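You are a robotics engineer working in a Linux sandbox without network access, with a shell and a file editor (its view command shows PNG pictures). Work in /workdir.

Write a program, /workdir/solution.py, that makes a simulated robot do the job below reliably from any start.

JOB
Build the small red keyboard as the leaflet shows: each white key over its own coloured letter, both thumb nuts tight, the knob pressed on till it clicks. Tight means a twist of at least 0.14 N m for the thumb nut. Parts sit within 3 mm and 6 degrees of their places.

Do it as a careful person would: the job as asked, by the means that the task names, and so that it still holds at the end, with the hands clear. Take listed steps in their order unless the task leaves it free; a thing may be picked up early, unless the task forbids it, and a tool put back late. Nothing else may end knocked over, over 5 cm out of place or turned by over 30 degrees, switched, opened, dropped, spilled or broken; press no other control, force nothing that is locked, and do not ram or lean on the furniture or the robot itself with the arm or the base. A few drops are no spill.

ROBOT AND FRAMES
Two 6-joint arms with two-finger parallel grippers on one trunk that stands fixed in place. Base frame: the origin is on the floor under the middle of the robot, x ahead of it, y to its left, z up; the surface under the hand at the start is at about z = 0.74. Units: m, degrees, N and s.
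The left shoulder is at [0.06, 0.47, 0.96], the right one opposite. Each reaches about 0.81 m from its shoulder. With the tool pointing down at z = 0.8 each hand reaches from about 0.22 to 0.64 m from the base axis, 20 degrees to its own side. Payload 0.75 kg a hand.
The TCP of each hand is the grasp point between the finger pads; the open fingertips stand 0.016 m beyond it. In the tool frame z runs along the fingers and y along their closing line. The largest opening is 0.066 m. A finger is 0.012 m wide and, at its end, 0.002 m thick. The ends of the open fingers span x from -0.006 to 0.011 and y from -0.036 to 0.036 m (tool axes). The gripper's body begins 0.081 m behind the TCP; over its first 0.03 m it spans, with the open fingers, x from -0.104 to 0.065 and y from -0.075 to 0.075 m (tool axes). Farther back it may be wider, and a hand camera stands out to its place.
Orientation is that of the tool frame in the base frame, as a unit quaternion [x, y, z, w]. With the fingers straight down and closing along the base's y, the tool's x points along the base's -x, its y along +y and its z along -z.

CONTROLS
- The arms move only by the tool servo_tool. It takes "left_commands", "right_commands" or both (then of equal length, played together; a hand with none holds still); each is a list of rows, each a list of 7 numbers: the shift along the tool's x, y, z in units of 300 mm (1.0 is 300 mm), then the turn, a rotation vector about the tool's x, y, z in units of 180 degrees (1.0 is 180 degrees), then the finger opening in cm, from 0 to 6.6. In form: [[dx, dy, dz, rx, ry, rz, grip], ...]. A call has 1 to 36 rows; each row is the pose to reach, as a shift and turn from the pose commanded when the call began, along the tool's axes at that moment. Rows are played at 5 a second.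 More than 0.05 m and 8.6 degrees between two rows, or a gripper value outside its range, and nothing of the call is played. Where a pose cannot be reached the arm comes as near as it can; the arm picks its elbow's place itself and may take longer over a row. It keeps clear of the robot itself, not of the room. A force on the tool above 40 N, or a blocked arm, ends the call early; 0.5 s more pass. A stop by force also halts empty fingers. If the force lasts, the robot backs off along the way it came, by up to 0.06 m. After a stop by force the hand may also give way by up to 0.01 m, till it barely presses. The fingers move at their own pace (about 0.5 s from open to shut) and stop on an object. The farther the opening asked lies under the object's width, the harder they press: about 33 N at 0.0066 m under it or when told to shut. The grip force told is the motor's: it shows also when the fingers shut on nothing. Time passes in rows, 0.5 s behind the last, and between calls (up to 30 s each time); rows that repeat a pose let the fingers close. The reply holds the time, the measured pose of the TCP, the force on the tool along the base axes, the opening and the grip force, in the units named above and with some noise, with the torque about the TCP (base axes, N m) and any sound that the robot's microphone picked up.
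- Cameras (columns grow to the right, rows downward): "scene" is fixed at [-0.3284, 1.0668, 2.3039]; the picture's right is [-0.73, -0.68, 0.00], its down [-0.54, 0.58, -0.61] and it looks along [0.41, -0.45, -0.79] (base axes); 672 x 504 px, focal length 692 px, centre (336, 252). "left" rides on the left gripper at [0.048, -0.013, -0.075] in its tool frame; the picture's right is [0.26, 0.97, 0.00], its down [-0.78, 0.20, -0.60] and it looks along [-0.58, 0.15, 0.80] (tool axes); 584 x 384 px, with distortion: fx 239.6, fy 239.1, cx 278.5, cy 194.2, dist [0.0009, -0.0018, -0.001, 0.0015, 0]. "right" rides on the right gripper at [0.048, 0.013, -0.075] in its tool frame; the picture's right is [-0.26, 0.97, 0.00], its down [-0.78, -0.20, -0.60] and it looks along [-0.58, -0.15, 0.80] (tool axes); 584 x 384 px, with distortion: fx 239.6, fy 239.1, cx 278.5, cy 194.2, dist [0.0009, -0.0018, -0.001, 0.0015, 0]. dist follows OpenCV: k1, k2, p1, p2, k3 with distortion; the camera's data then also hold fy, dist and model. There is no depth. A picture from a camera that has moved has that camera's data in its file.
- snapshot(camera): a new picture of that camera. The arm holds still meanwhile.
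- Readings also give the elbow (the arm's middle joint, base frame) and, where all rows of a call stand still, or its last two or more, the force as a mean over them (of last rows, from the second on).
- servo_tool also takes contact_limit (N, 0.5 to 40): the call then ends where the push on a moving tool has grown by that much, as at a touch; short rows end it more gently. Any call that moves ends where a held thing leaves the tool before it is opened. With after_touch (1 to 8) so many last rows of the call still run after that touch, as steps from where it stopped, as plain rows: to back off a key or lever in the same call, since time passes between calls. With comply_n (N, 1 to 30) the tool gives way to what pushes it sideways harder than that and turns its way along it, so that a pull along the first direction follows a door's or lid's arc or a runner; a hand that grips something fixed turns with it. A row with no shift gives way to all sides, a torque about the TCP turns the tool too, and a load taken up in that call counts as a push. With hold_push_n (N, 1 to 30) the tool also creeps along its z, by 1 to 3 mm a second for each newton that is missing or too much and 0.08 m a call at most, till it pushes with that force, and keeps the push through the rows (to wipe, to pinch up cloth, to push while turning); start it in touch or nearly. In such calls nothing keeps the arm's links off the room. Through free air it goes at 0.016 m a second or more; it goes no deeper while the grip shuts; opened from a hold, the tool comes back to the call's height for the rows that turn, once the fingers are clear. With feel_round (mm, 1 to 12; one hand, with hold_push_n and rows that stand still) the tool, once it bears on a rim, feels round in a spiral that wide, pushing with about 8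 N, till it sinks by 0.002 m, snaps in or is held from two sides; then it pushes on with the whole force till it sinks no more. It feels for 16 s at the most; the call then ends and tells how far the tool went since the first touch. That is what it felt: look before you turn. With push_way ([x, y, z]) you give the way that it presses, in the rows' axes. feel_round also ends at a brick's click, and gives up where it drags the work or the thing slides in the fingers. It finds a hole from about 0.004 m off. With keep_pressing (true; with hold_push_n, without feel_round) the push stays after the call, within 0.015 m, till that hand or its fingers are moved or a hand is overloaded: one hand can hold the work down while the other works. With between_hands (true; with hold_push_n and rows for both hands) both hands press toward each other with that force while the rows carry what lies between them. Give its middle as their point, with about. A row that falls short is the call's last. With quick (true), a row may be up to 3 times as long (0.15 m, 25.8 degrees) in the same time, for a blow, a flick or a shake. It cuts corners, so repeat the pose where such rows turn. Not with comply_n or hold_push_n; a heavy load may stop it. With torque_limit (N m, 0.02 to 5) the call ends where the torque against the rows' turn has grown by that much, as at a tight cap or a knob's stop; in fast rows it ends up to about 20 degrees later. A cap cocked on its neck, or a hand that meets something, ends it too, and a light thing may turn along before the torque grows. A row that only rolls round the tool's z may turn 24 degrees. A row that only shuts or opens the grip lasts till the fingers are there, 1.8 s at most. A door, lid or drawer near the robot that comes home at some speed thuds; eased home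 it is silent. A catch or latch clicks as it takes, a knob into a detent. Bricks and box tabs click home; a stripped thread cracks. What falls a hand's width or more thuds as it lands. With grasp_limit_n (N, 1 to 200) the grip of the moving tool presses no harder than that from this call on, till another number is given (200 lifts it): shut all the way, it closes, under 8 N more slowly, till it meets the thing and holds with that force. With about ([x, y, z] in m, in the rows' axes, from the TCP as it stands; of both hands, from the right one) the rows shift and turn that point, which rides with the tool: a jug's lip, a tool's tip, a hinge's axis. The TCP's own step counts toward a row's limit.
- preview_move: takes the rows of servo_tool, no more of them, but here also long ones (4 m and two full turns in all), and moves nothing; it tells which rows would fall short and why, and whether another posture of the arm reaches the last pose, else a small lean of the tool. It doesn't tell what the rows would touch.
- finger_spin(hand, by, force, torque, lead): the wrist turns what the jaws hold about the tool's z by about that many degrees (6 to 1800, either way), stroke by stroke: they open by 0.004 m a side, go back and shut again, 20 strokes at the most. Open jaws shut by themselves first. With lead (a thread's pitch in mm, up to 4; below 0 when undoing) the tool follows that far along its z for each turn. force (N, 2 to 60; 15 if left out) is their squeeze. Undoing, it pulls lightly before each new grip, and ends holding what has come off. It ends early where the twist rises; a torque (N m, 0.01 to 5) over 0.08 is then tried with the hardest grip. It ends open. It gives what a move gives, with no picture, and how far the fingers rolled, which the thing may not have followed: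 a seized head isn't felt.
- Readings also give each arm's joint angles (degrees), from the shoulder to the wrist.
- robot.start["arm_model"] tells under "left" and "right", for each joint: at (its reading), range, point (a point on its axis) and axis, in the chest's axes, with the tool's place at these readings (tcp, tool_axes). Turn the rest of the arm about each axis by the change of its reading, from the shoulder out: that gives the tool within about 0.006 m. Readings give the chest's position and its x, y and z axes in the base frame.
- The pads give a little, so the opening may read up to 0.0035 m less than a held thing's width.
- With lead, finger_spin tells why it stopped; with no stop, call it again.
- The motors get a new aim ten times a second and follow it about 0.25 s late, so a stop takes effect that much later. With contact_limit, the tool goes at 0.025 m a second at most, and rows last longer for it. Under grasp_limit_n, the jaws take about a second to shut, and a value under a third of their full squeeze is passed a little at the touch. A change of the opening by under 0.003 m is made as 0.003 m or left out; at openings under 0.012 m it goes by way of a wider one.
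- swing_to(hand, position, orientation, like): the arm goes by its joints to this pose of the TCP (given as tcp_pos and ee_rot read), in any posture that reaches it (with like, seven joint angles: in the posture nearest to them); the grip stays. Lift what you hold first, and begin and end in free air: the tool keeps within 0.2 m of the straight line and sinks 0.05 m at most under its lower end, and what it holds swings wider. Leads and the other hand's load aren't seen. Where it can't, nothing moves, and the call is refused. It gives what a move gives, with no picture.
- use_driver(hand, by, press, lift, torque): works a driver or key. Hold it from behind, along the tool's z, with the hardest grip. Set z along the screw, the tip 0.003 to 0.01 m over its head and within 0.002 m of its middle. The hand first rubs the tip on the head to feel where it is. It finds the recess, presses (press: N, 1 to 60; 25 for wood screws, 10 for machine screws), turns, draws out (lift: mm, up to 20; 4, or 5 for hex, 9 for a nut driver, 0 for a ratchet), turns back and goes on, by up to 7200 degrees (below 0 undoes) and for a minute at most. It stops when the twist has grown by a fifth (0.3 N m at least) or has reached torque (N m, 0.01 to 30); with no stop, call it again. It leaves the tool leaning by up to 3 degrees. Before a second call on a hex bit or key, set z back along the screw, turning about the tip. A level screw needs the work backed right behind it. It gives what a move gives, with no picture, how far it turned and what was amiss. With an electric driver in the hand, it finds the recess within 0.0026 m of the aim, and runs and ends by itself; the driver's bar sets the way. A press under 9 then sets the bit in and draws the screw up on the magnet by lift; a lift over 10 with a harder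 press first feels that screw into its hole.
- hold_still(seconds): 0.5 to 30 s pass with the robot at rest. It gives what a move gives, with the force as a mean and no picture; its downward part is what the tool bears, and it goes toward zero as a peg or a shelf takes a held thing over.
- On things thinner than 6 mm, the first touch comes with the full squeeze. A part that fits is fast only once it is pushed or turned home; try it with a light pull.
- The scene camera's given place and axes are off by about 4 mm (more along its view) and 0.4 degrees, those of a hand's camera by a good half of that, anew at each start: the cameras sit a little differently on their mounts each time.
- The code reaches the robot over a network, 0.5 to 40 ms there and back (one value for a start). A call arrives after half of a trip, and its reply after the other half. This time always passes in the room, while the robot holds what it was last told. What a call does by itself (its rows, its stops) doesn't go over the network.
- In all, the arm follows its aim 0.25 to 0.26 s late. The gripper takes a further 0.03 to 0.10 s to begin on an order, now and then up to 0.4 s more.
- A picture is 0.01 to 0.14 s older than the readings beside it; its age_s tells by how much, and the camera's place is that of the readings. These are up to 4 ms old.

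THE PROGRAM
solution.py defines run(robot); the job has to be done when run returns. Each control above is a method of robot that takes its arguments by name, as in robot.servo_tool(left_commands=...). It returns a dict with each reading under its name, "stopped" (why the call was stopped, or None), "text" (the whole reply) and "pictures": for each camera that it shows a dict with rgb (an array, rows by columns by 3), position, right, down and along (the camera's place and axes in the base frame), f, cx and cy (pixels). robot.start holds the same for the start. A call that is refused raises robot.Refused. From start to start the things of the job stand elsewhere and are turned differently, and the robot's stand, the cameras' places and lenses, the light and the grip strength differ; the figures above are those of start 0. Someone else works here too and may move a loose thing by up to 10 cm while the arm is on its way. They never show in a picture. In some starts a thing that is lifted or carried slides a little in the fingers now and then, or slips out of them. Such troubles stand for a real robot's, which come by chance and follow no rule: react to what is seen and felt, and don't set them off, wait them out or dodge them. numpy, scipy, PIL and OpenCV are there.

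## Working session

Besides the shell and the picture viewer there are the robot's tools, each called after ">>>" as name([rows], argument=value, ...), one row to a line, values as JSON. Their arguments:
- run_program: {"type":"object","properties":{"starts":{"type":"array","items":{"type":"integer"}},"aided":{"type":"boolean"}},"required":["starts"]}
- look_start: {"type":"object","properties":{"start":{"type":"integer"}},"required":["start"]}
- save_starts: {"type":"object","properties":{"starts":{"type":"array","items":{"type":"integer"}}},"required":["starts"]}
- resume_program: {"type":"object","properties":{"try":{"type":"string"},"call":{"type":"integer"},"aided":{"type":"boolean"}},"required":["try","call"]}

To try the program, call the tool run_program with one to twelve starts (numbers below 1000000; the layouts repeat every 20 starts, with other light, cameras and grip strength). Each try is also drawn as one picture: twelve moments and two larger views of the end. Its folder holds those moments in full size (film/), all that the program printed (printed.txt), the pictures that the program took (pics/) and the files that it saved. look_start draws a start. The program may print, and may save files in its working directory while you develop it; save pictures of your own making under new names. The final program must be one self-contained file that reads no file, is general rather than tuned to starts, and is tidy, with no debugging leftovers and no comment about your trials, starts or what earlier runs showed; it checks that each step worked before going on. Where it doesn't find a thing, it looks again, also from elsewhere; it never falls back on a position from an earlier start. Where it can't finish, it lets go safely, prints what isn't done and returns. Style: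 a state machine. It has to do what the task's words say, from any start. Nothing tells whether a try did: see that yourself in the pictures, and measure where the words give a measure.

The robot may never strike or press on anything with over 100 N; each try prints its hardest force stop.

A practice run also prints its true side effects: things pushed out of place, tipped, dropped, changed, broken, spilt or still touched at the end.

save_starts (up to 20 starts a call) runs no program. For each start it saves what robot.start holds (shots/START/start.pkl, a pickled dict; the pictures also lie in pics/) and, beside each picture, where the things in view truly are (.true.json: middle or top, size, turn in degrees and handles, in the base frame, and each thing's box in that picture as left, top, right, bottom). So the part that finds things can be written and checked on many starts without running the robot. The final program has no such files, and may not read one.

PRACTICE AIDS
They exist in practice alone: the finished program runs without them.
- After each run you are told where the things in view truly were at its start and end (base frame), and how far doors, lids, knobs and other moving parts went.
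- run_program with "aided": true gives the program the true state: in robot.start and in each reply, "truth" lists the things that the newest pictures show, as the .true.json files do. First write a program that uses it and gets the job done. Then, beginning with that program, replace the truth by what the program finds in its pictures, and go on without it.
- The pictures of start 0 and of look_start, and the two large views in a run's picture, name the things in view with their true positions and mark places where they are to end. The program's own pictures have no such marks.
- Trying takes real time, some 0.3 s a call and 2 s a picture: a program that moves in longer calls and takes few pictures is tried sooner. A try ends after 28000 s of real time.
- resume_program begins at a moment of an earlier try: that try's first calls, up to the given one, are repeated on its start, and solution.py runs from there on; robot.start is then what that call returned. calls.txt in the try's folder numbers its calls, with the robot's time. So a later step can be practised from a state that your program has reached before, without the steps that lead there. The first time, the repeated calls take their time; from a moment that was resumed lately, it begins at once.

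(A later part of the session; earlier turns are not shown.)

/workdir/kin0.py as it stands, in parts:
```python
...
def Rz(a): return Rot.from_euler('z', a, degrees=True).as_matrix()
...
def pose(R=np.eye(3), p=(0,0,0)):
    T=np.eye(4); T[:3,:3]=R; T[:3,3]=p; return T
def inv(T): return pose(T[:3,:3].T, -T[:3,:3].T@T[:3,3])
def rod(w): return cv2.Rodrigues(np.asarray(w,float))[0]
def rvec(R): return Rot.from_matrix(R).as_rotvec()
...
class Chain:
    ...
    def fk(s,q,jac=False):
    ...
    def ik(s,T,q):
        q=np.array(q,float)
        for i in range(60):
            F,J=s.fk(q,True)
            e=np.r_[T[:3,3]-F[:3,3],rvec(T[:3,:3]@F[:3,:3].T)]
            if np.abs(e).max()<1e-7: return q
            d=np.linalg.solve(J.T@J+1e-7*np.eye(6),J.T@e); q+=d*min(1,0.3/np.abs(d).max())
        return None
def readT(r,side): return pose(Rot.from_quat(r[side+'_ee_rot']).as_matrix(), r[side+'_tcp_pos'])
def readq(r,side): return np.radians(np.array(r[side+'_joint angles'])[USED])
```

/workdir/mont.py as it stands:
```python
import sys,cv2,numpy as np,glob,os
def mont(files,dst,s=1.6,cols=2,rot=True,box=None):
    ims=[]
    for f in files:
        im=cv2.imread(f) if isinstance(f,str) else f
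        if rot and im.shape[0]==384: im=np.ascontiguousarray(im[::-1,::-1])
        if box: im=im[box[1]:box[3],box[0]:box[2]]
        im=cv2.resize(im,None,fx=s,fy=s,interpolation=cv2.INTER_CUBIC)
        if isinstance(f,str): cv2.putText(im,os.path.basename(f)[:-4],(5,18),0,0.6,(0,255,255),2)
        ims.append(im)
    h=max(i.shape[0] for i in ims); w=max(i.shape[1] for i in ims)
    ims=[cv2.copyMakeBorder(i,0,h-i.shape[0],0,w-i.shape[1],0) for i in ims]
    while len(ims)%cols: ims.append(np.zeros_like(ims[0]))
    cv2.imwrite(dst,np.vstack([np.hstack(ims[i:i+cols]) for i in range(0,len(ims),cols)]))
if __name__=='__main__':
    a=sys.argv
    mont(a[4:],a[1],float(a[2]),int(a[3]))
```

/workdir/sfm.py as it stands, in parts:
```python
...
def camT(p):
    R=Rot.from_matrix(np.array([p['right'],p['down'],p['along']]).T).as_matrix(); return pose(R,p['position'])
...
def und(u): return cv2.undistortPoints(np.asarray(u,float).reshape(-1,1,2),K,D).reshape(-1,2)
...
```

```bash
cd /workdir; python3 - <<'E'
from kin0 import *
from mont import mont
L=pickle.load(open('runs/005_start8/log.pkl','rb'))
std=set(L[0]['r'])
for e in L:
    if e['kind']=='go':
        s=e['side'];M=readT(e['r'],s); er=np.round((M-e['C'])[:3,3]*1000)
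        ex={k:v for k,v in e['r'].items() if k not in std and 'allow' not in k and k!='truth'}
        if ex or (abs(er).max()>12 and e['tag']=='nut'): print(e['tag'],e['C'][:3,3],er,e['r'][s+'_joint angles'],ex)
S=[e for e in L if e['kind']=='snap']
print({t['name']:t for e in S for t in e['truth']}.get('keyboard knob'))
ims=[]
for i,e in enumerate(S):
    im=np.ascontiguousarray(((e['pic']['rgb'][::-1,::-1,::-1]/255)**0.75*255).astype('u1')); cv2.putText(im,str(i),(5,25),0,0.8,(0,255,255),2); ims.append(im)
print([(i,e['tag']) for i,e in enumerate(S)])
mont([ims[i] for i in [2,3,4,9,10,11]],'v/a.png',1.6,2,rot=False)
E
```

```text
board [ 0.4214 -0.103   0.9135] [ 2. -5.  0.] [42.4, 40.7, 0.0, 56.6, 6.5, 90.3, 41.8] {'left_mean force': [-0.22, 0.16, -0.06], 'right_mean force': [-9.43, -9.46, -1.77]}
side [ 0.4709 -0.2529  0.864 ] [ 2.  5. -6.] [28.1, 30.1, 0.0, 86.0, 0.4, 64.7, 67.5] {'left_mean force': [-0.18, 0.63, 0.09], 'right_mean force': [9.59, 5.4, -1.65]}
side [ 0.4684 -0.2365  0.8191] [ 0. -1.  1.] [39.2, 38.9, 0.0, 82.0, -24.6, 69.9, 120.8] {'left_mean force': [-0.17, 0.24, -0.04], 'right_mean force': [-7.3, -7.0, 1.53]}
side [ 0.4416 -0.2631  0.7913] [6. 1. 4.] [42.0, 40.2, 0.0, 89.3, -34.2, 69.1, 131.2] {'left_mean force': [-0.34, 0.05, -0.16], 'right_mean force': [1.98, 0.99, 2.35]}
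side [ 0.5166 -0.2371  0.7913] [3. 0. 1.] [38.9, 52.9, 0.0, 64.3, -33.4, 78.1, 121.5] {'left_mean force': [-0.4, -0.06, -0.16], 'right_mean force': [-9.01, -7.36, 2.6]}
side [ 0.4709 -0.2529  0.864 ] [ 0.  2. -4.] [28.0, 29.3, 0.0, 87.1, 0.3, 64.1, 67.7] {'left_mean force': [-0.49, 0.26, 0.22], 'right_mean force': [9.14, 5.57, -2.09]}
black [ 0.4625 -0.1778  0.8105] [ 0. -0.  1.] [33.7, 44.8, 0.0, 69.5, 5.9, 74.4, 32.0] {'left_mean force': [-0.55, 0.19, 0.02], 'right_mean force': [-8.38, -5.54, 1.52]}
black [ 0.4351 -0.1778  0.812 ] [ 2. -0. -6.] [43.4, 29.7, 0.0, 101.4, -22.9, 37.0, 60.3] {'left_mean force': [0.03, -0.23, 0.38], 'right_mean force': [7.22, 5.66, -4.19]}
black [ 0.4308 -0.1941  0.81  ] [-1.  3. -4.] [33.4, 23.8, 0.0, 116.4, 37.5, 14.0, -51.5] {'left_mean force': [-0.08, 0.4, 0.13], 'right_mean force': [6.15, 5.03, -4.14]}
black [ 0.4428 -0.205   0.81  ] [-3.  2.  0.] [21.7, 30.1, 0.0, 105.9, 52.0, 42.9, -107.0] {'left_mean force': [-0.5, 0.32, -0.26], 'right_mean force': [-7.26, -1.95, 2.73]}
black [ 0.4428 -0.1645  0.8105] [ 1. -1.  0.] [41.4, 41.7, 0.0, 75.3, -7.9, 69.6, -45.7] {'left_mean force': [0.06, -0.39, -0.2], 'right_mean force': [-7.63, -6.97, 1.45]}
knob [ 0.3524 -0.2061  0.81  ] [1. 2. 0.] [29.4, 19.8, 0.0, 123.0, 52.8, 33.6, -105.0] {'left_mean force': [0.05, 0.33, 0.01], 'right_mean force': [5.69, 4.12, -4.2]}
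knob [ 0.3665 -0.177   0.81  ] [ 2. -2.  1.] [43.1, 32.8, 0.0, 92.0, 0.6, 65.1, 2.7] {'left_mean force': [-0.02, -0.23, -0.05], 'right_mean force': [-5.66, -6.59, 1.61]}
knob [ 0.3471 -0.1874  0.81  ] [ 3. -1. -2.] [51.8, 20.4, 0.0, 118.1, -30.5, 32.8, 76.6] {'left_mean force': [-0.13, 0.1, -0.35], 'right_mean force': [5.74, 5.48, -3.46]}
nut [ 0.3402 -0.0344  0.81  ] [ 4. -1.  1.] [53.9, 47.4, 0.0, 64.5, 8.0, 74.4, 51.7] {'left_mean force': [-0.01, -0.46, 0.01], 'right_mean force': [-5.78, -8.1, 1.28]}
nut [ 0.3107 -0.0531  0.81  ] [-0.  1. -5.] [58.8, 26.1, 0.0, 115.0, 7.1, 4.6, -8.2] {'left_mean force': [0.0, -0.4, 0.2], 'right_mean force': [3.52, 7.16, -4.56]}
nut [ 0.3043 -0.0448  0.81  ] [ 8. -9. -5.] [58.8, 26.1, 0.0, 115.0, -2.3, 4.4, 2.3] {'right hand out of reach, approached as far as the arm can': "row 1 (row 1: the arm can't take that pose from this posture; short by 0.002 m and 6.0 degrees)"}
 [ 0.35 -0.2   0.95] [72. 32. -0.] [39.8, 24.2, 0.0, 77.2, 0.1, 78.4, 10.6] {'left_mean force': [0.0, -0.1, -0.07], 'right_mean force': [-8.24, -6.84, -1.86]}
 [ 0.35 -0.2   0.95] [73. 33. -0.] [39.8, 24.6, 0.0, 76.7, 0.1, 78.9, 10.6] {'left_mean force': [-0.05, -0.18, 0.15], 'right_mean force': [-8.54, -6.87, -2.22]}
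 [ 0.35 -0.2   0.95] [74. 34. -0.] [39.8, 24.6, 0.0, 76.6, 0.1, 78.6, 10.7] {'left_mean force': [0.05, -0.13, 0.05], 'right_mean force': [-3.19, -2.85, -0.28]}
 [ 0.35 -0.2   0.95] [74. 34. -0.] [39.8, 24.6, 0.0, 76.6, 0.1, 78.7, 10.7] {'left_mean force': [-0.12, -0.04, 0.03], 'right_mean force': [-3.93, -3.37, -0.85]}
 [ 0.35 -0.2   0.95] [73. 33. -0.] [39.8, 24.6, 0.0, 76.6, 0.1, 79.0, 10.7] {'left_mean force': [0.09, -0.27, 0.18], 'right_mean force': [-6.93, -5.35, -1.51]}
 [ 0.35 -0.2   0.95] [75. 34. -0.] [39.8, 24.7, 0.0, 76.6, 0.1, 78.5, 10.7] {'left_mean force': [-0.13, 0.07, -0.04], 'right_mean force': [0.31, 0.15, 0.86]}
 [ 0.35 -0.2   0.95] [74. 33. -0.] [39.8, 24.7, 0.0, 76.6, 0.1, 78.6, 10.8] {'left_mean force': [0.06, -0.04, -0.19], 'right_mean force': [-1.62, -1.55, 0.03]}
lb [0.3801 0.4818 0.9233] [ 0. -6. -0.] [-1.5, 4.9, 0.0, 111.6, 0.9, 73.1, -2.0] {'left_mean force': [-0.48, -0.34, 2.24], 'right_mean force': [-1.79, -1.52, -0.44]}
lb [0.4345 0.415  0.83  ] [-5. -3.  1.] [7.8, 23.2, 0.0, 104.8, 2.5, 62.1, 5.9] {'left_mean force': [-7.63, 1.34, 1.16], 'right_mean force': [-1.52, -1.39, 0.21]}
lb [0.4345 0.495  0.83  ] [ 1. -6.  0.] [-3.2, 23.4, 0.0, 104.6, 0.7, 61.9, -3.7] {'left_mean force': [-2.61, -0.27, 2.19], 'right_mean force': [-1.76, -1.35, 0.12]}
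lb [0.4345 0.585  0.83  ] [ 0. -8. -6.] [-15.3, 26.2, 0.0, 101.1, -1.4, 62.8, -14.7] {'left_mean force': [-8.02, -2.28, 0.93], 'right_mean force': [-1.64, -1.04, -0.14]}
lb [0.4057 0.6148 0.83  ] [ 2. -6. -4.] [-32.8, 19.9, 0.0, 114.3, 27.7, 51.0, -111.2] {'left_mean force': [3.94, 2.28, -0.69], 'right_mean force': [-1.32, -1.22, 0.27]}
lb [0.2962 0.634  0.83  ] [  2.  -7. -10.] [-44.2, 15.3, 0.0, 124.1, 18.4, 57.5, -146.3] {'left_mean force': [5.11, 4.5, -3.62], 'right_mean force': [-1.24, -0.76, 0.14]}
lb [0.289  0.522  0.8644] [ 1. -1. -3.] [-5.1, -8.9, 0.0, 142.4, -12.2, 46.1, -86.6] {'left_mean force': [5.96, 0.93, -2.07], 'right_mean force': [-1.03, -1.11, 0.2]}
lb [0.2974 0.4128 0.83  ] [-2.  1. -1.] [20.6, 0.6, 0.0, 140.4, -12.9, 43.1, -59.8] {'left_mean force': [-5.24, 1.93, 1.16], 'right_mean force': [-0.82, -0.94, 0.25]}
lb [0.3172 0.4274 0.83  ] [-1. -4. -1.] [8.4, 6.9, 0.0, 131.6, 3.1, 51.4, 5.7] {'left_mean force': [-6.0, 0.53, 1.84], 'right_mean force': [-1.0, -0.61, 0.23]}
lb [0.2983 0.4178 0.83  ] [-1. -2.  1.] [32.1, 2.4, 0.0, 142.1, -34.1, 46.0, 128.6] {'left_mean force': [-3.25, 2.48, 1.69], 'right_mean force': [-0.67, -0.89, 0.06]}
lb [0.416  0.3543 0.83  ] [-2. -1.  3.] [30.9, 20.3, 0.0, 113.1, -29.7, 54.9, 119.9] {'left_mean force': [-6.26, 3.14, 1.22], 'right_mean force': [-0.63, -0.59, 0.02]}
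shaft [0.442  0.1272 0.8212] [-1.  4.  2.] [48.9, 32.1, 0.0, 94.5, -29.9, 40.5, 70.2] {'left_mean force': [-5.78, 6.7, 2.09], 'right_mean force': [-0.85, -0.58, -0.04]}
shaft [0.4392 0.1348 0.8203] [-1. -4. -3.] [36.7, 27.8, 0.0, 108.2, 50.7, 17.5, -68.7] {'left_mean force': [4.4, -3.54, -2.97], 'right_mean force': [-0.94, -0.62, 0.11]}
shaft [0.4474 0.1356 0.8203] [-3. -2.  2.] [28.1, 42.0, 0.0, 79.5, 39.2, 65.6, -110.8] {'left_mean force': [-9.44, 4.43, 2.25], 'right_mean force': [-0.95, -0.26, 0.2]}
None
[(0, 'board'), (1, 'side'), (2, 'side'), (3, 'side'), (4, 'side'), (5, 'side'), (6, 'black'), (7, 'black'), (8, 'black'), (9, 'black'), (10, 'black'), (11, 'knob'), (12, 'knob'), (13, 'knob'), (14, 'nut'), (15, 'nut'), (16, 'nut'), (17, 'grip'), (18, 'grip'), (19, 'grip'), (20, 'grip'), (21, 'grip'), (22, 'grip'), (23, 'grip'), (24, 'lb'), (25, 'lb'), (26, 'lb'), (27, 'lb'), (28, 'lb'), (29, 'lb'), (30, 'lb'), (31, 'lb'), (32, 'lb'), (33, 'lb'), (34, 'lb'), (35, 'shaft'), (36, 'shaft'), (37, 'shaft')]
```

View /workdir/v/a.png

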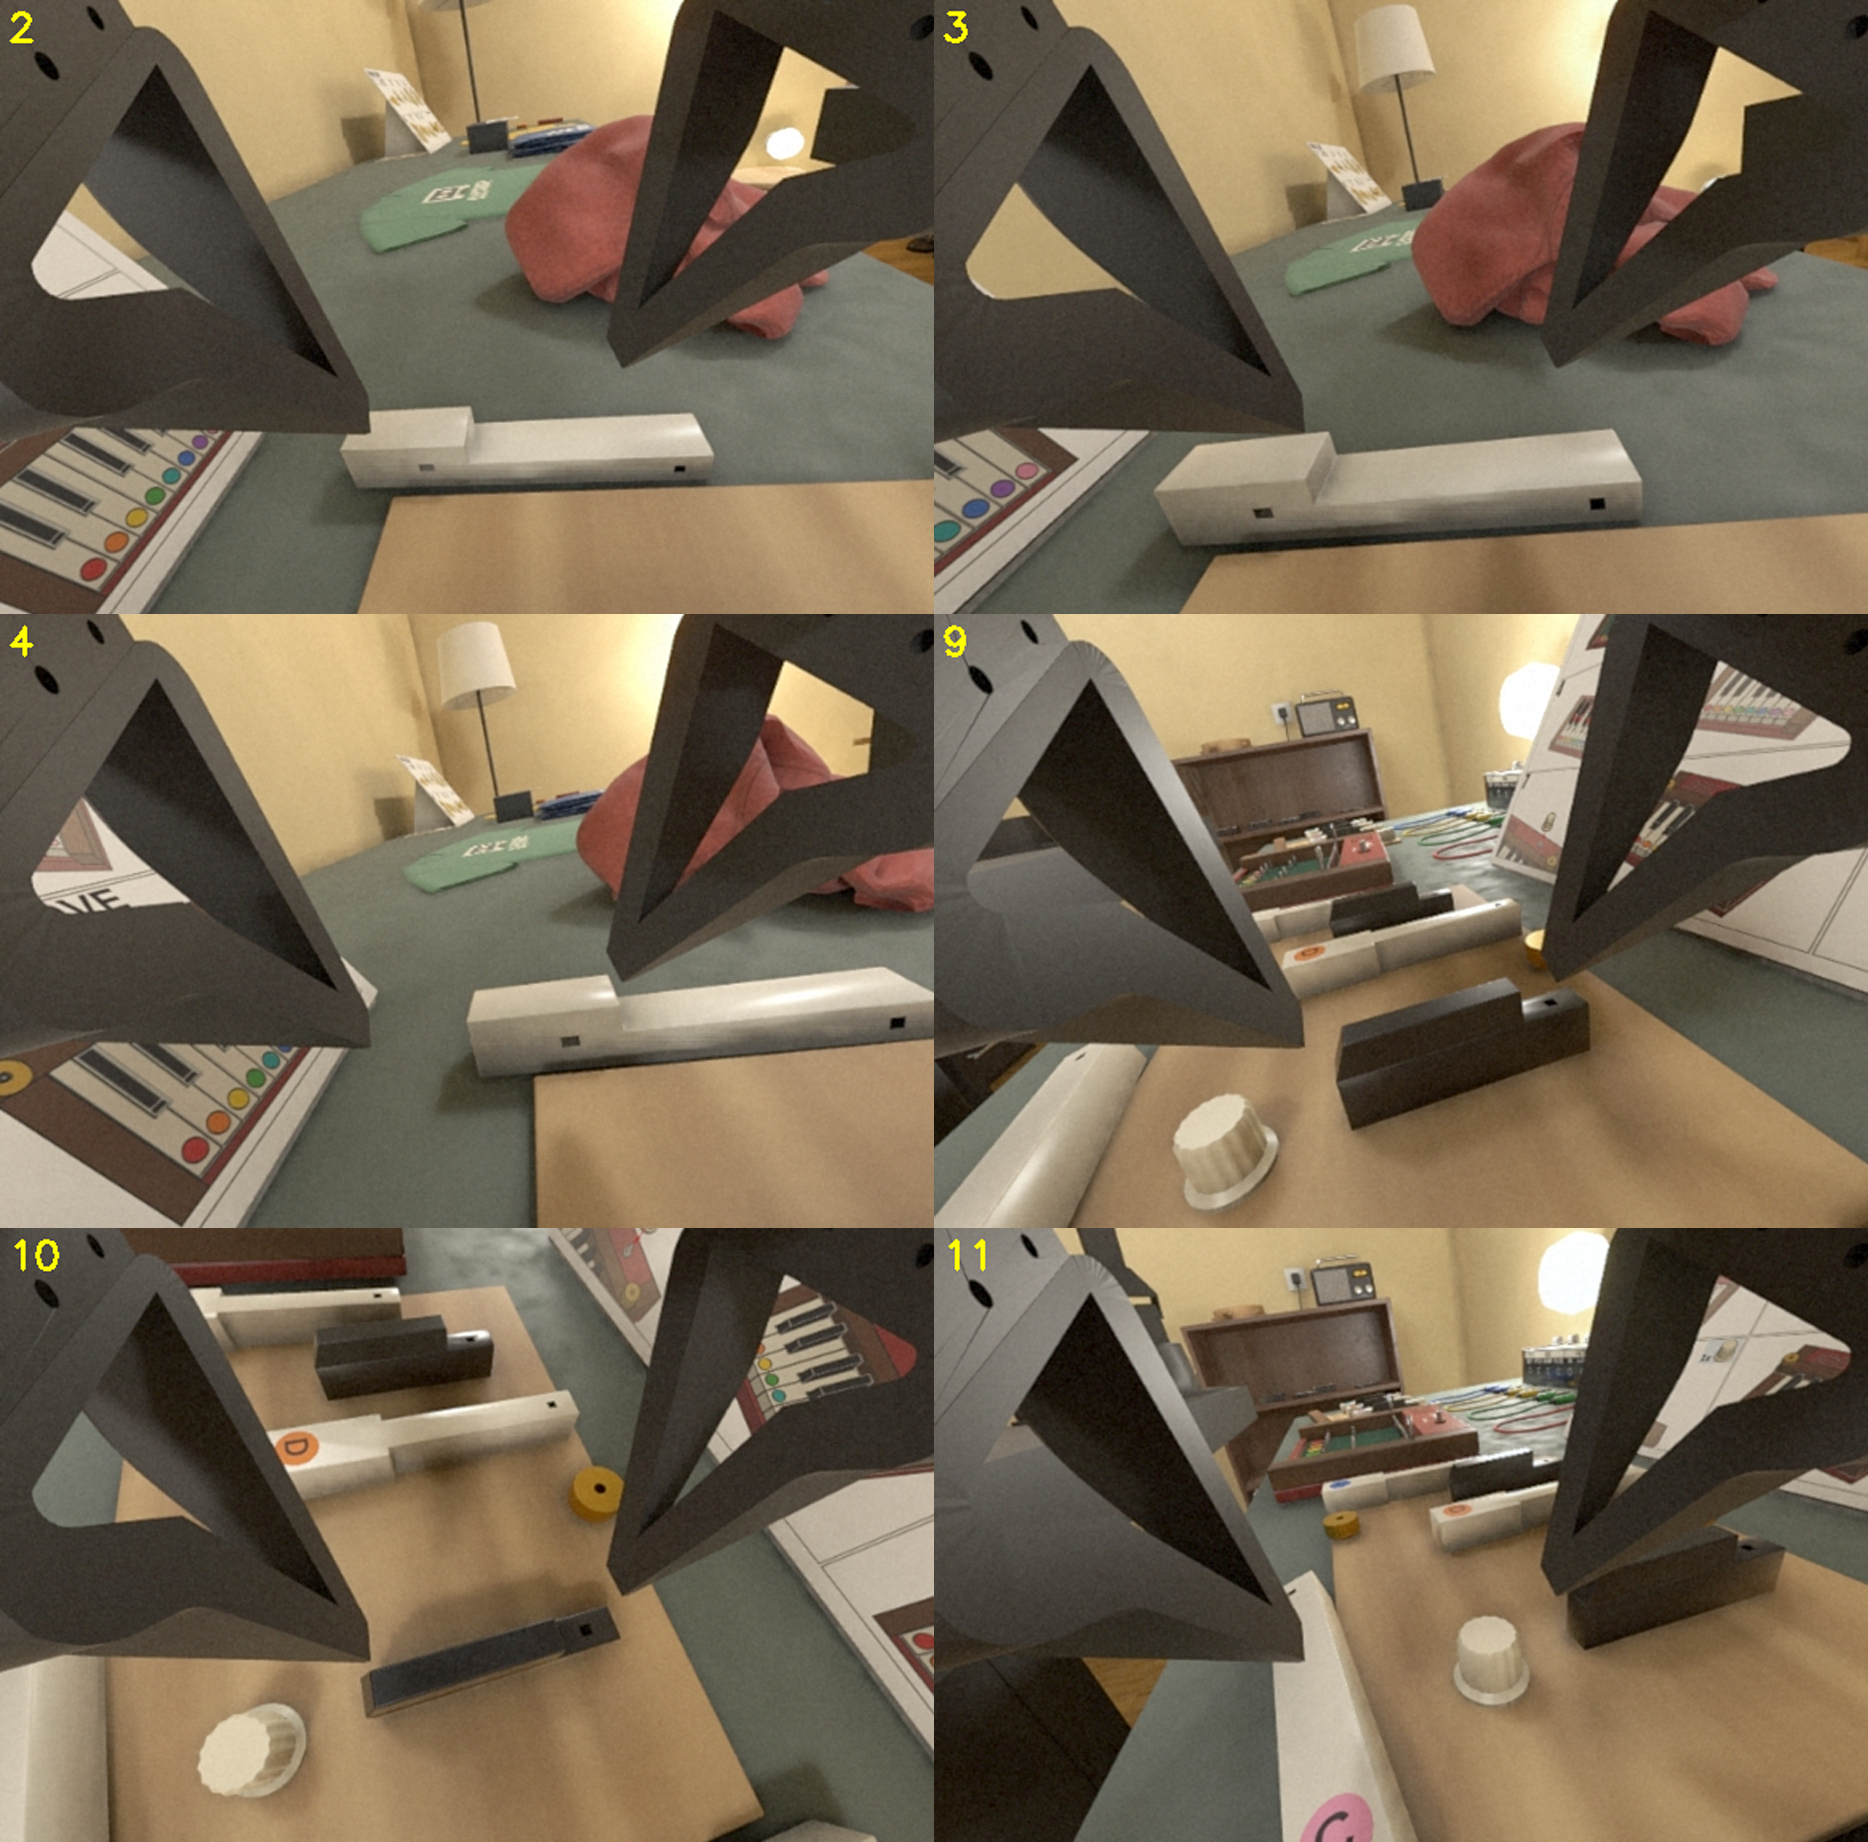

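```bash
cd /workdir; python3 - <<'E'
from kin0 import *
from mont import mont
L=pickle.load(open('runs/005_start8/log.pkl','rb'))
S=[e for e in L if e['kind']=='snap']
def crop(i,box,s):
    im=np.ascontiguousarray(((S[i]['pic']['rgb'][::-1,::-1,::-1]/255)**0.75*255).astype('u1'))[box[1]:box[3],box[0]:box[2]]
    im=cv2.resize(im,None,fx=s,fy=s,interpolation=cv2.INTER_CUBIC); cv2.putText(im,str(i),(5,25),0,0.8,(0,255,255),2); return im
b=(170,200,430,384)
mont([crop(i,b,2.4) for i in [14,15,16,35,36,37]]+[crop(i,(0,0,584,384),1.06) for i in [29,31,33]],'v/a.png',1,3,rot=False)
E
```

```text
(no output)
```

View /workdir/v/a.png

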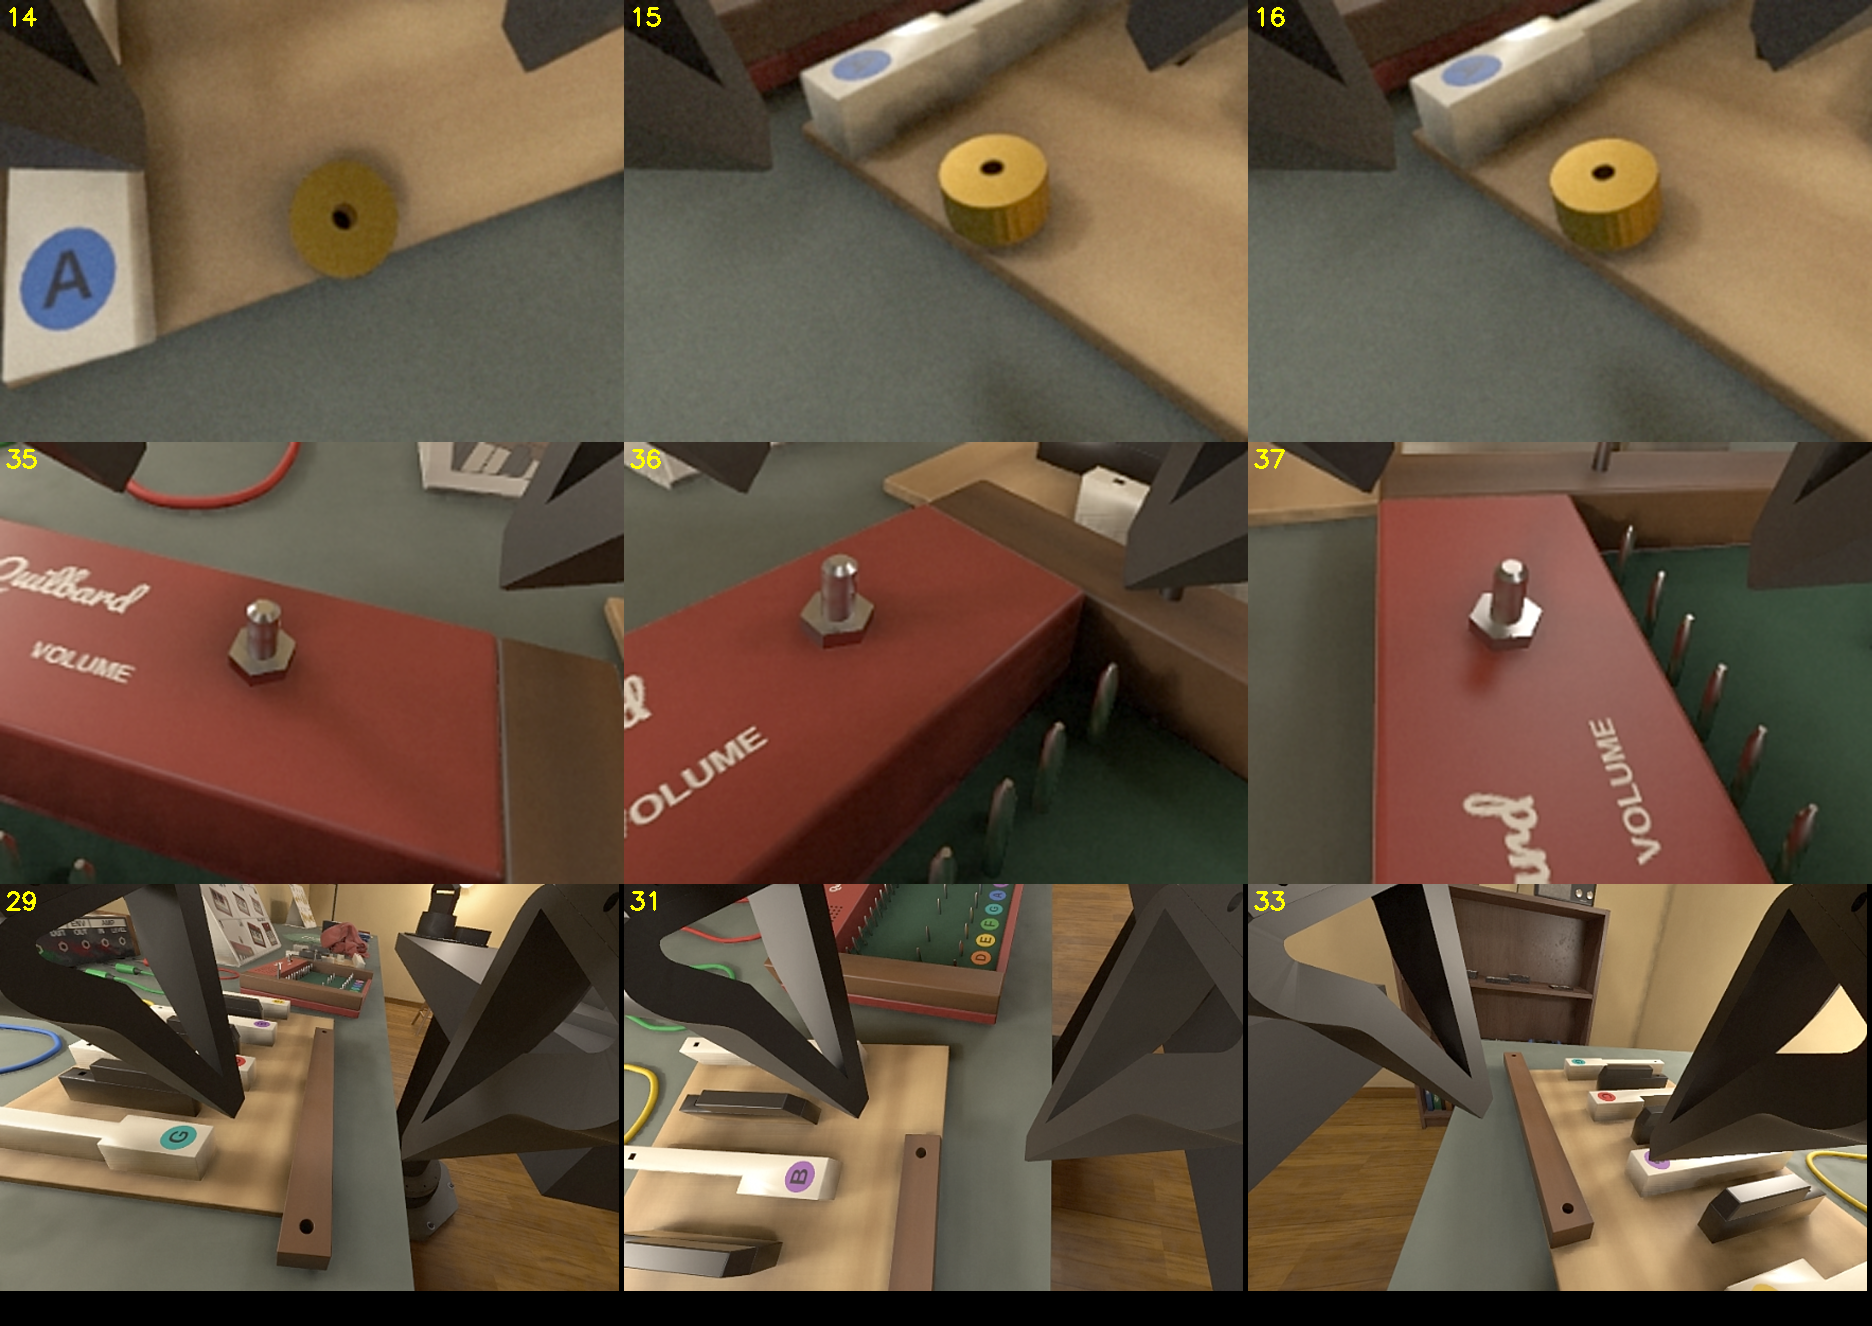

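```bash
cd /workdir; python3 - <<'E'
from kin0 import *
from mont import mont
L=pickle.load(open('runs/005_start8/log.pkl','rb'))
S=[e for e in L if e['kind']=='snap']
def crop(i,s=1.6):
    im=np.ascontiguousarray(((S[i]['pic']['rgb'][::-1,::-1,::-1]/255)**0.55*255).astype('u1'))[:300]
    im=cv2.resize(im,None,fx=s,fy=s,interpolation=cv2.INTER_CUBIC)
    for a in range(0,584,50):
        for b in range(0,300,50): cv2.circle(im,(int((a+.5)*s),int((b+.5)*s)),1,(255,255,0),-1)
        cv2.putText(im,str(a),(int(a*s),12),0,0.4,(0,255,255))
    for b in range(50,300,50): cv2.putText(im,str(b),(0,int(b*s)),0,0.4,(0,255,255))
    cv2.putText(im,'%.1f'%(S[i]['r']['right_finger_gap']*1000),(5,465),0,0.8,(0,255,255),2); return im
mont([crop(i) for i in [17,18,19,20,21,22]],'v/a.png',1,2,rot=False)
E
```

```text
(no output)
```

View /workdir/v/a.png

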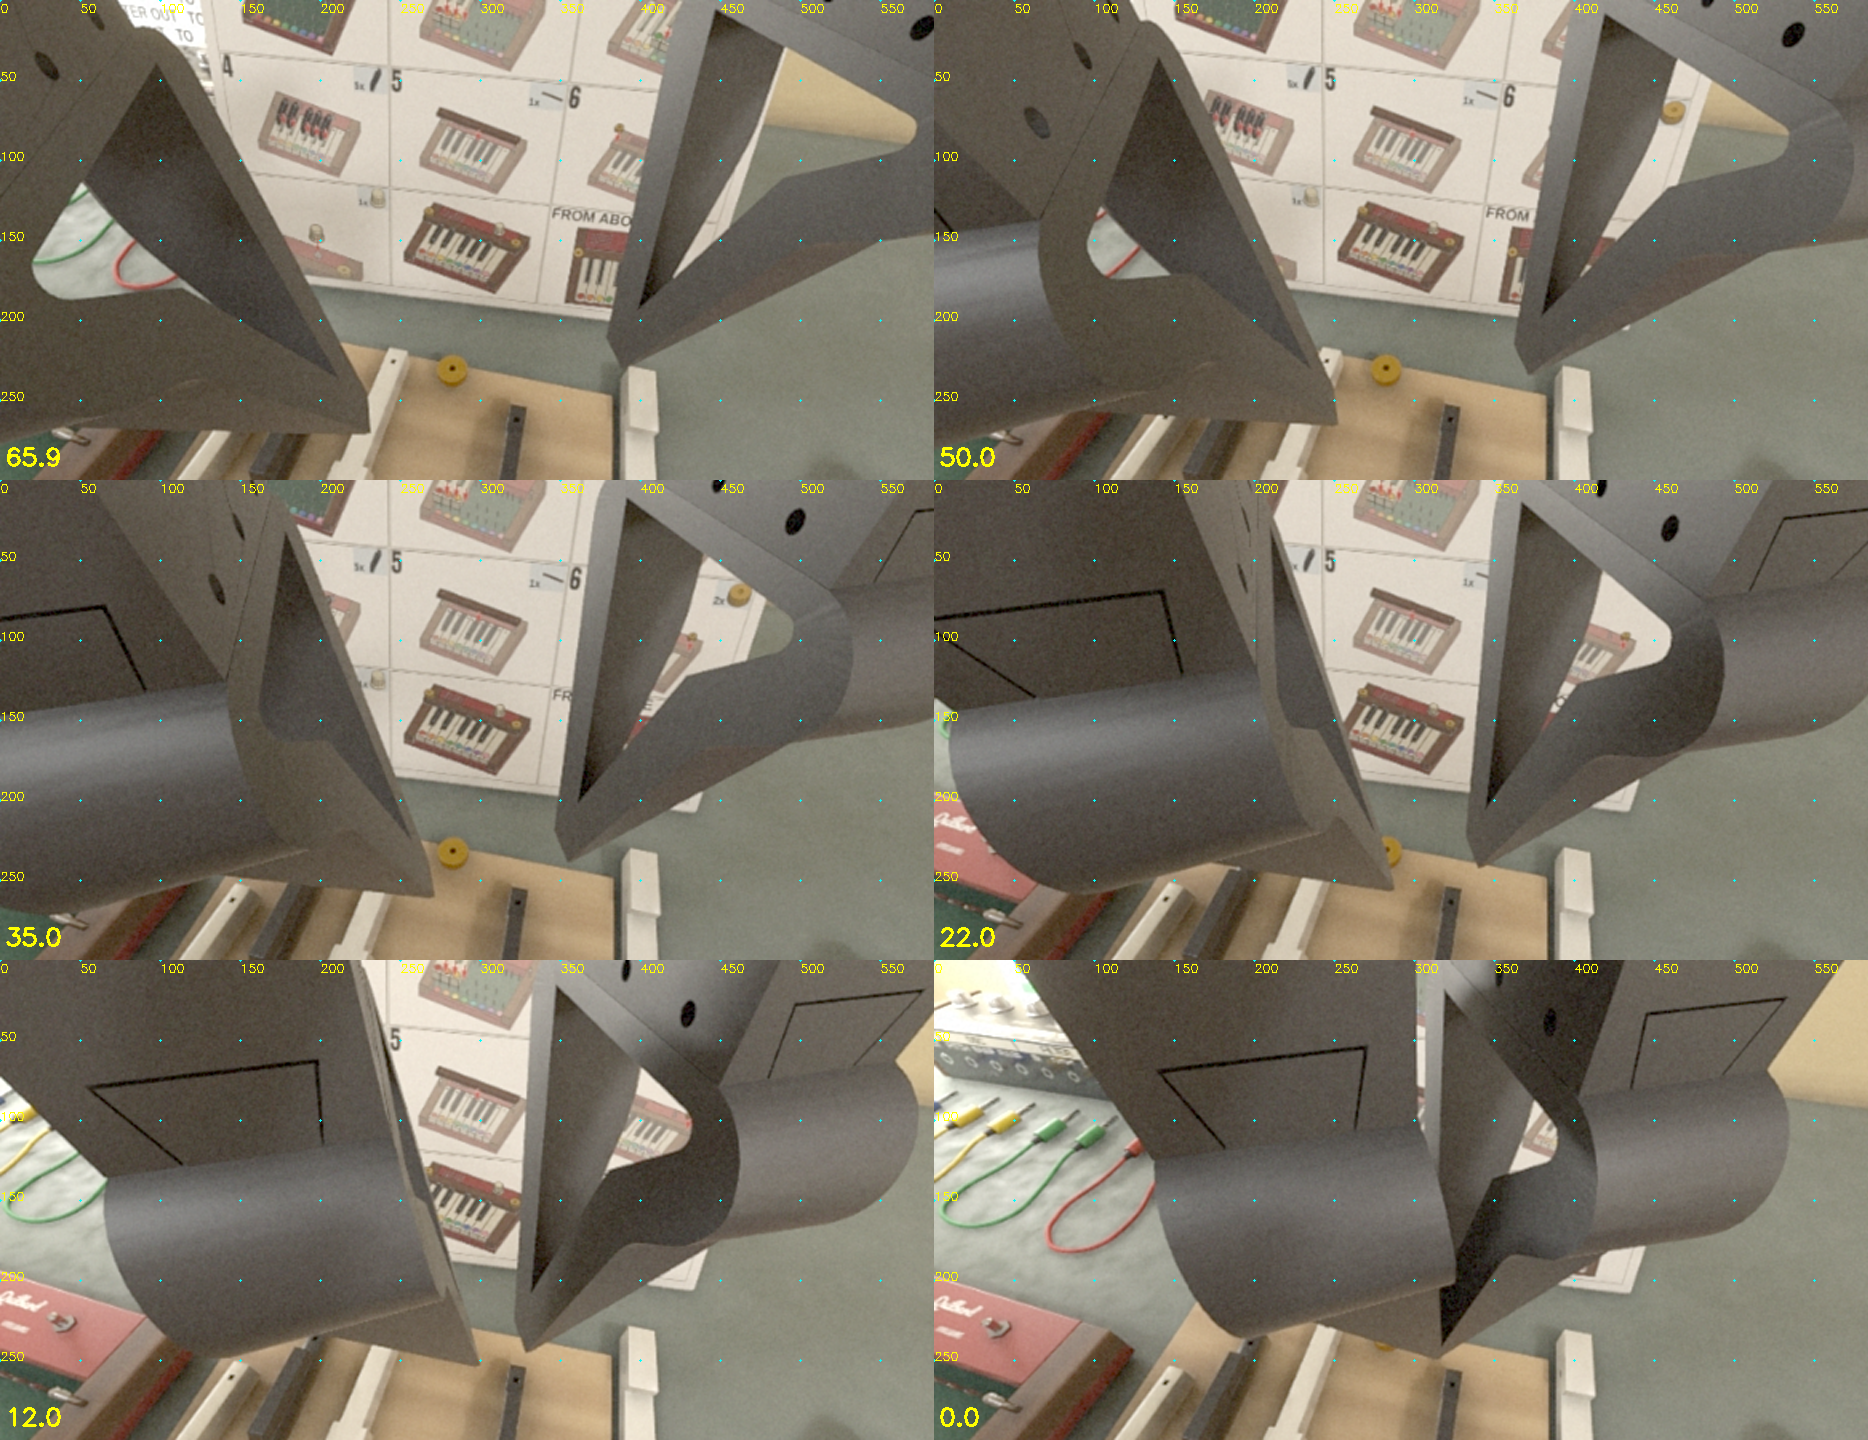

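```bash
cd /workdir; cat > fing0.py <<'E'
from kin0 import *
from sfm import und,camT
L=pickle.load(open('runs/005_start8/log.pkl','rb'))
S=[e for e in L if e['kind']=='snap']
Ms=[inv(readT(e['r'],e['side']))@camT(e['pic']) for e in S if e['side']=='right']
M=pose(Rot.from_matrix([m[:3,:3] for m in Ms]).mean().as_matrix(),np.mean([m[:3,3] for m in Ms],0)); print(M)
V={'A':({65.9:(369,433),50:(403,425),35:(434,417),22:(460,410),12:(479,406)},{65.9:(622,370),50:(596,375),35:(569,381),22:(546,387),12:(526,392)}),
'B':({65.9:(368,396),50:(401,388),35:(429,379)},{65.9:(607,337),50:(580,344),35:(555,350),22:(532,355),12:(515,358)}),
'C':({65.9:(336,377),50:(376,369),35:(410,360)},{65.9:(638,308),50:(608,315),35:(578,322),22:(552,330),12:(532,333)}),
'D':({65.9:(157,64),50:(225,58),35:(286,52),22:(338,45)},{65.9:(716,10),50:(670,13),35:(626,17),22:(587,22)}),
'E':({65.9:(207,380),50:(282,362),35:(357,351)},{65.9:(800,245),50:(760,255),35:(700,262)}),
'F':({50:(107,219),35:(225,200),22:(322,186),0:(488,165)},{50:(896,102),35:(835,110),22:(768,118),12:(720,125),0:(644,138)}),
'G':({22:(14,230),12:(108,217),0:(222,199)},{12:(896,100),0:(834,110)}),
'I':({35:(50,430),22:(140,412),12:(212,398),0:(300,376)},{22:(870,248),12:(820,262),0:(760,276)})}
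for n,(a,b) in V.items():
    A=np.zeros((3,3));B=np.zeros(3);rays=[]
    for sg,o in((1,a),(-1,b)):
        for g,(u,v) in o.items():
            d=M[:3,:3]@np.r_[und([583-(u/1.6-.5),383-(v/1.6-.5)])[0],1]; c=M[:3,3]*1000
            d=d*[1,sg,1]; c=c*[1,sg,1]-[0,g/2,0]; d/=np.linalg.norm(d); P=np.eye(3)-np.outer(d,d); A+=P;B+=P@c; rays.append((P,c))
    x=np.linalg.solve(A,B); print(n,x,np.round([np.linalg.norm(P@(x-c)) for P,c in rays],1))
E
python3 fing0.py
```

```text
[[-0.2572 -0.7757 -0.5763  0.0479]
 [ 0.9664 -0.206  -0.154   0.0129]
 [ 0.0007 -0.5965  0.8026 -0.0744]
 [ 0.      0.      0.      1.    ]]
A [13.1391 -0.3513 14.7657] [0.6 0.5 0.3 0.1 0.3 0.7 0.2 0.4 0.7 0.6]
B [ 4.5654 -1.1602 12.6681] [0.7 0.7 0.2 0.4 0.2 0.3 0.5 1.1]
C [ 6.8925  1.3178 -2.7113] [0.5 0.5 0.2 0.3 0.1 0.2 0.5 0.7]
D [-11.3199   5.9787 -54.5057] [0.6 0.2 0.1 0.2 0.1 0.1 0.2 0.5]
E [ 23.9592   3.6028 -38.6475] [0.6 0.2 0.8 0.6 0.7 0.9]
F [ 23.6295   6.7384 -57.9709] [0.3 0.2 0.5 0.3 0.3 0.2 0.1 0.3 0.4]
G [ 23.7625  24.7771 -58.2106] [0.3 0.3 0.3 0.1 0.4]
I [ 28.7694  26.1377 -42.4728] [1.1 1.  0.5 0.7 0.7 0.6 2.1]
```

```bash
cd /workdir; cat > cal0.py <<'E'
from kin0 import *
from sfm import camT
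from scipy.optimize import least_squares
L=pickle.load(open('runs/003_start0/log.pkl','rb'))
S=[e for e in L if e['kind']=='snap']
C,Ts=pickle.load(open('frame.pkl','rb'))
ch=Chain(L[0]['r'],'left')
Ms=[inv(readT(e['r'],'left'))@camT(e['pic']) for e in S]
M=pose(Rot.from_matrix([m[:3,:3] for m in Ms]).mean().as_matrix(),np.mean([m[:3,3] for m in Ms],0)); print(M)
Q=[ch.ik(camT(e['pic'])@inv(M),readq(e['r'],'left')) for e in S]
Tc=[inv(C)@T for T in Ts]
def tw(x): return pose(rod(x[3:6]),x[:3])
def grav(q):
    T,J=ch.fk(q,True); out=[]
    com=T[:3,3]-0.12*T[:3,2]-0.015*T[:3,0]
    for j in range(6):
        v=J[:3,j]+np.cross(J[3:,j],com-T[:3,3]); out.append(-v[2])
    return np.array(out)
G=[grav(q) for q in Q]
def res(x,mode):
    W=pose(Rz(-93),[0.418,0.274,0.74])@tw(x[:6]); out=[]
    for q,T,g in zip(Q,Tc,G):
        dq=x[6:12]+(x[18:24]*g if mode>0 else 0)+(x[25:31]*np.tanh(g/0.01) if mode>1 else 0)
        T=T.copy(); T[:3,3]*=1+x[24]
        E=inv(ch.fk(q+dq)@M@tw(x[12:18]))@W@T
        out.append(np.r_[E[:3,3]*1000/0.3,np.degrees(rvec(E[:3,:3]))/0.08])
    return np.r_[np.ravel(out),x[:3]/.0005,x[3:6]/np.radians([.3,.3,.4]),x[6:12]/.05,x[12:15]/.002,x[15:18]/.004,x[18:24]/0.1,x[24]/.01,x[25:31]/0.02]
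for mode in range(3):
    s=least_squares(res,np.zeros(31),args=(mode,),loss='soft_l1'); x=s.x; r=s.fun[:6*len(Q)].reshape(-1,6)
    print('rms',np.sqrt((r**2).mean(0))*([.3]*3+[.08]*3))
    print('case',x[:3]*1000,np.degrees(x[3:6]),'dq',np.degrees(x[6:12]),'\nmount',x[12:15]*1000,np.degrees(x[15:18]),'sag',np.degrees(x[18:24]),'scale',x[24],'play',np.degrees(x[25:]))
E
python3 cal0.py
```

```text
[[ 0.2546 -0.7766 -0.5762  0.0474]
 [ 0.967   0.2043  0.1521 -0.0122]
 [-0.0004 -0.596   0.803  -0.0749]
 [ 0.      0.      0.      1.    ]]
rms [0.2009 0.1804 0.1305 0.0439 0.0448 0.0332]
case [-0.3075 -0.8951 -0.3349] [ 0.014  -0.3455 -0.2428] dq [ 0.2481  0.3039 -0.1688 -0.3745  0.067  -2.8747] 
mount [-0.0594  1.1276 -2.7957] [0.3023 0.0564 0.0596] sag [0. 0. 0. 0. 0. 0.] scale 0.000524252626435451 play [0. 0. 0. 0. 0. 0.]
rms [0.2006 0.1802 0.1281 0.039  0.0463 0.0302]
case [-0.2952 -0.7892 -0.1044] [ 0.0324 -0.3535 -0.2373] dq [ 0.2435  0.246  -0.1866 -0.3747  0.0677 -2.8689] 
mount [-0.0492  1.1712 -2.9487] [0.3201 0.0601 0.0622] sag [ 0.      0.1016  0.0435 -1.8754 -1.2427  0.3407] scale 0.0007862745606395995 play [0. 0. 0. 0. 0. 0.]
rms [0.2002 0.1806 0.1302 0.0372 0.0465 0.0304]
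case [-0.2935 -0.7768 -0.1005] [ 0.0324 -0.3545 -0.2365] dq [ 0.2424  0.2109 -0.1712 -0.3734  0.0705 -2.8694] 
mount [-0.0461  1.1746 -2.9627] [0.322  0.0608 0.0626] sag [ 0.      0.11    0.0803 -1.6944  1.3872  0.0028] scale 0.0008082201773663923 play [ 0.      0.0337 -0.0274 -0.005  -0.0465  0.0179]
```

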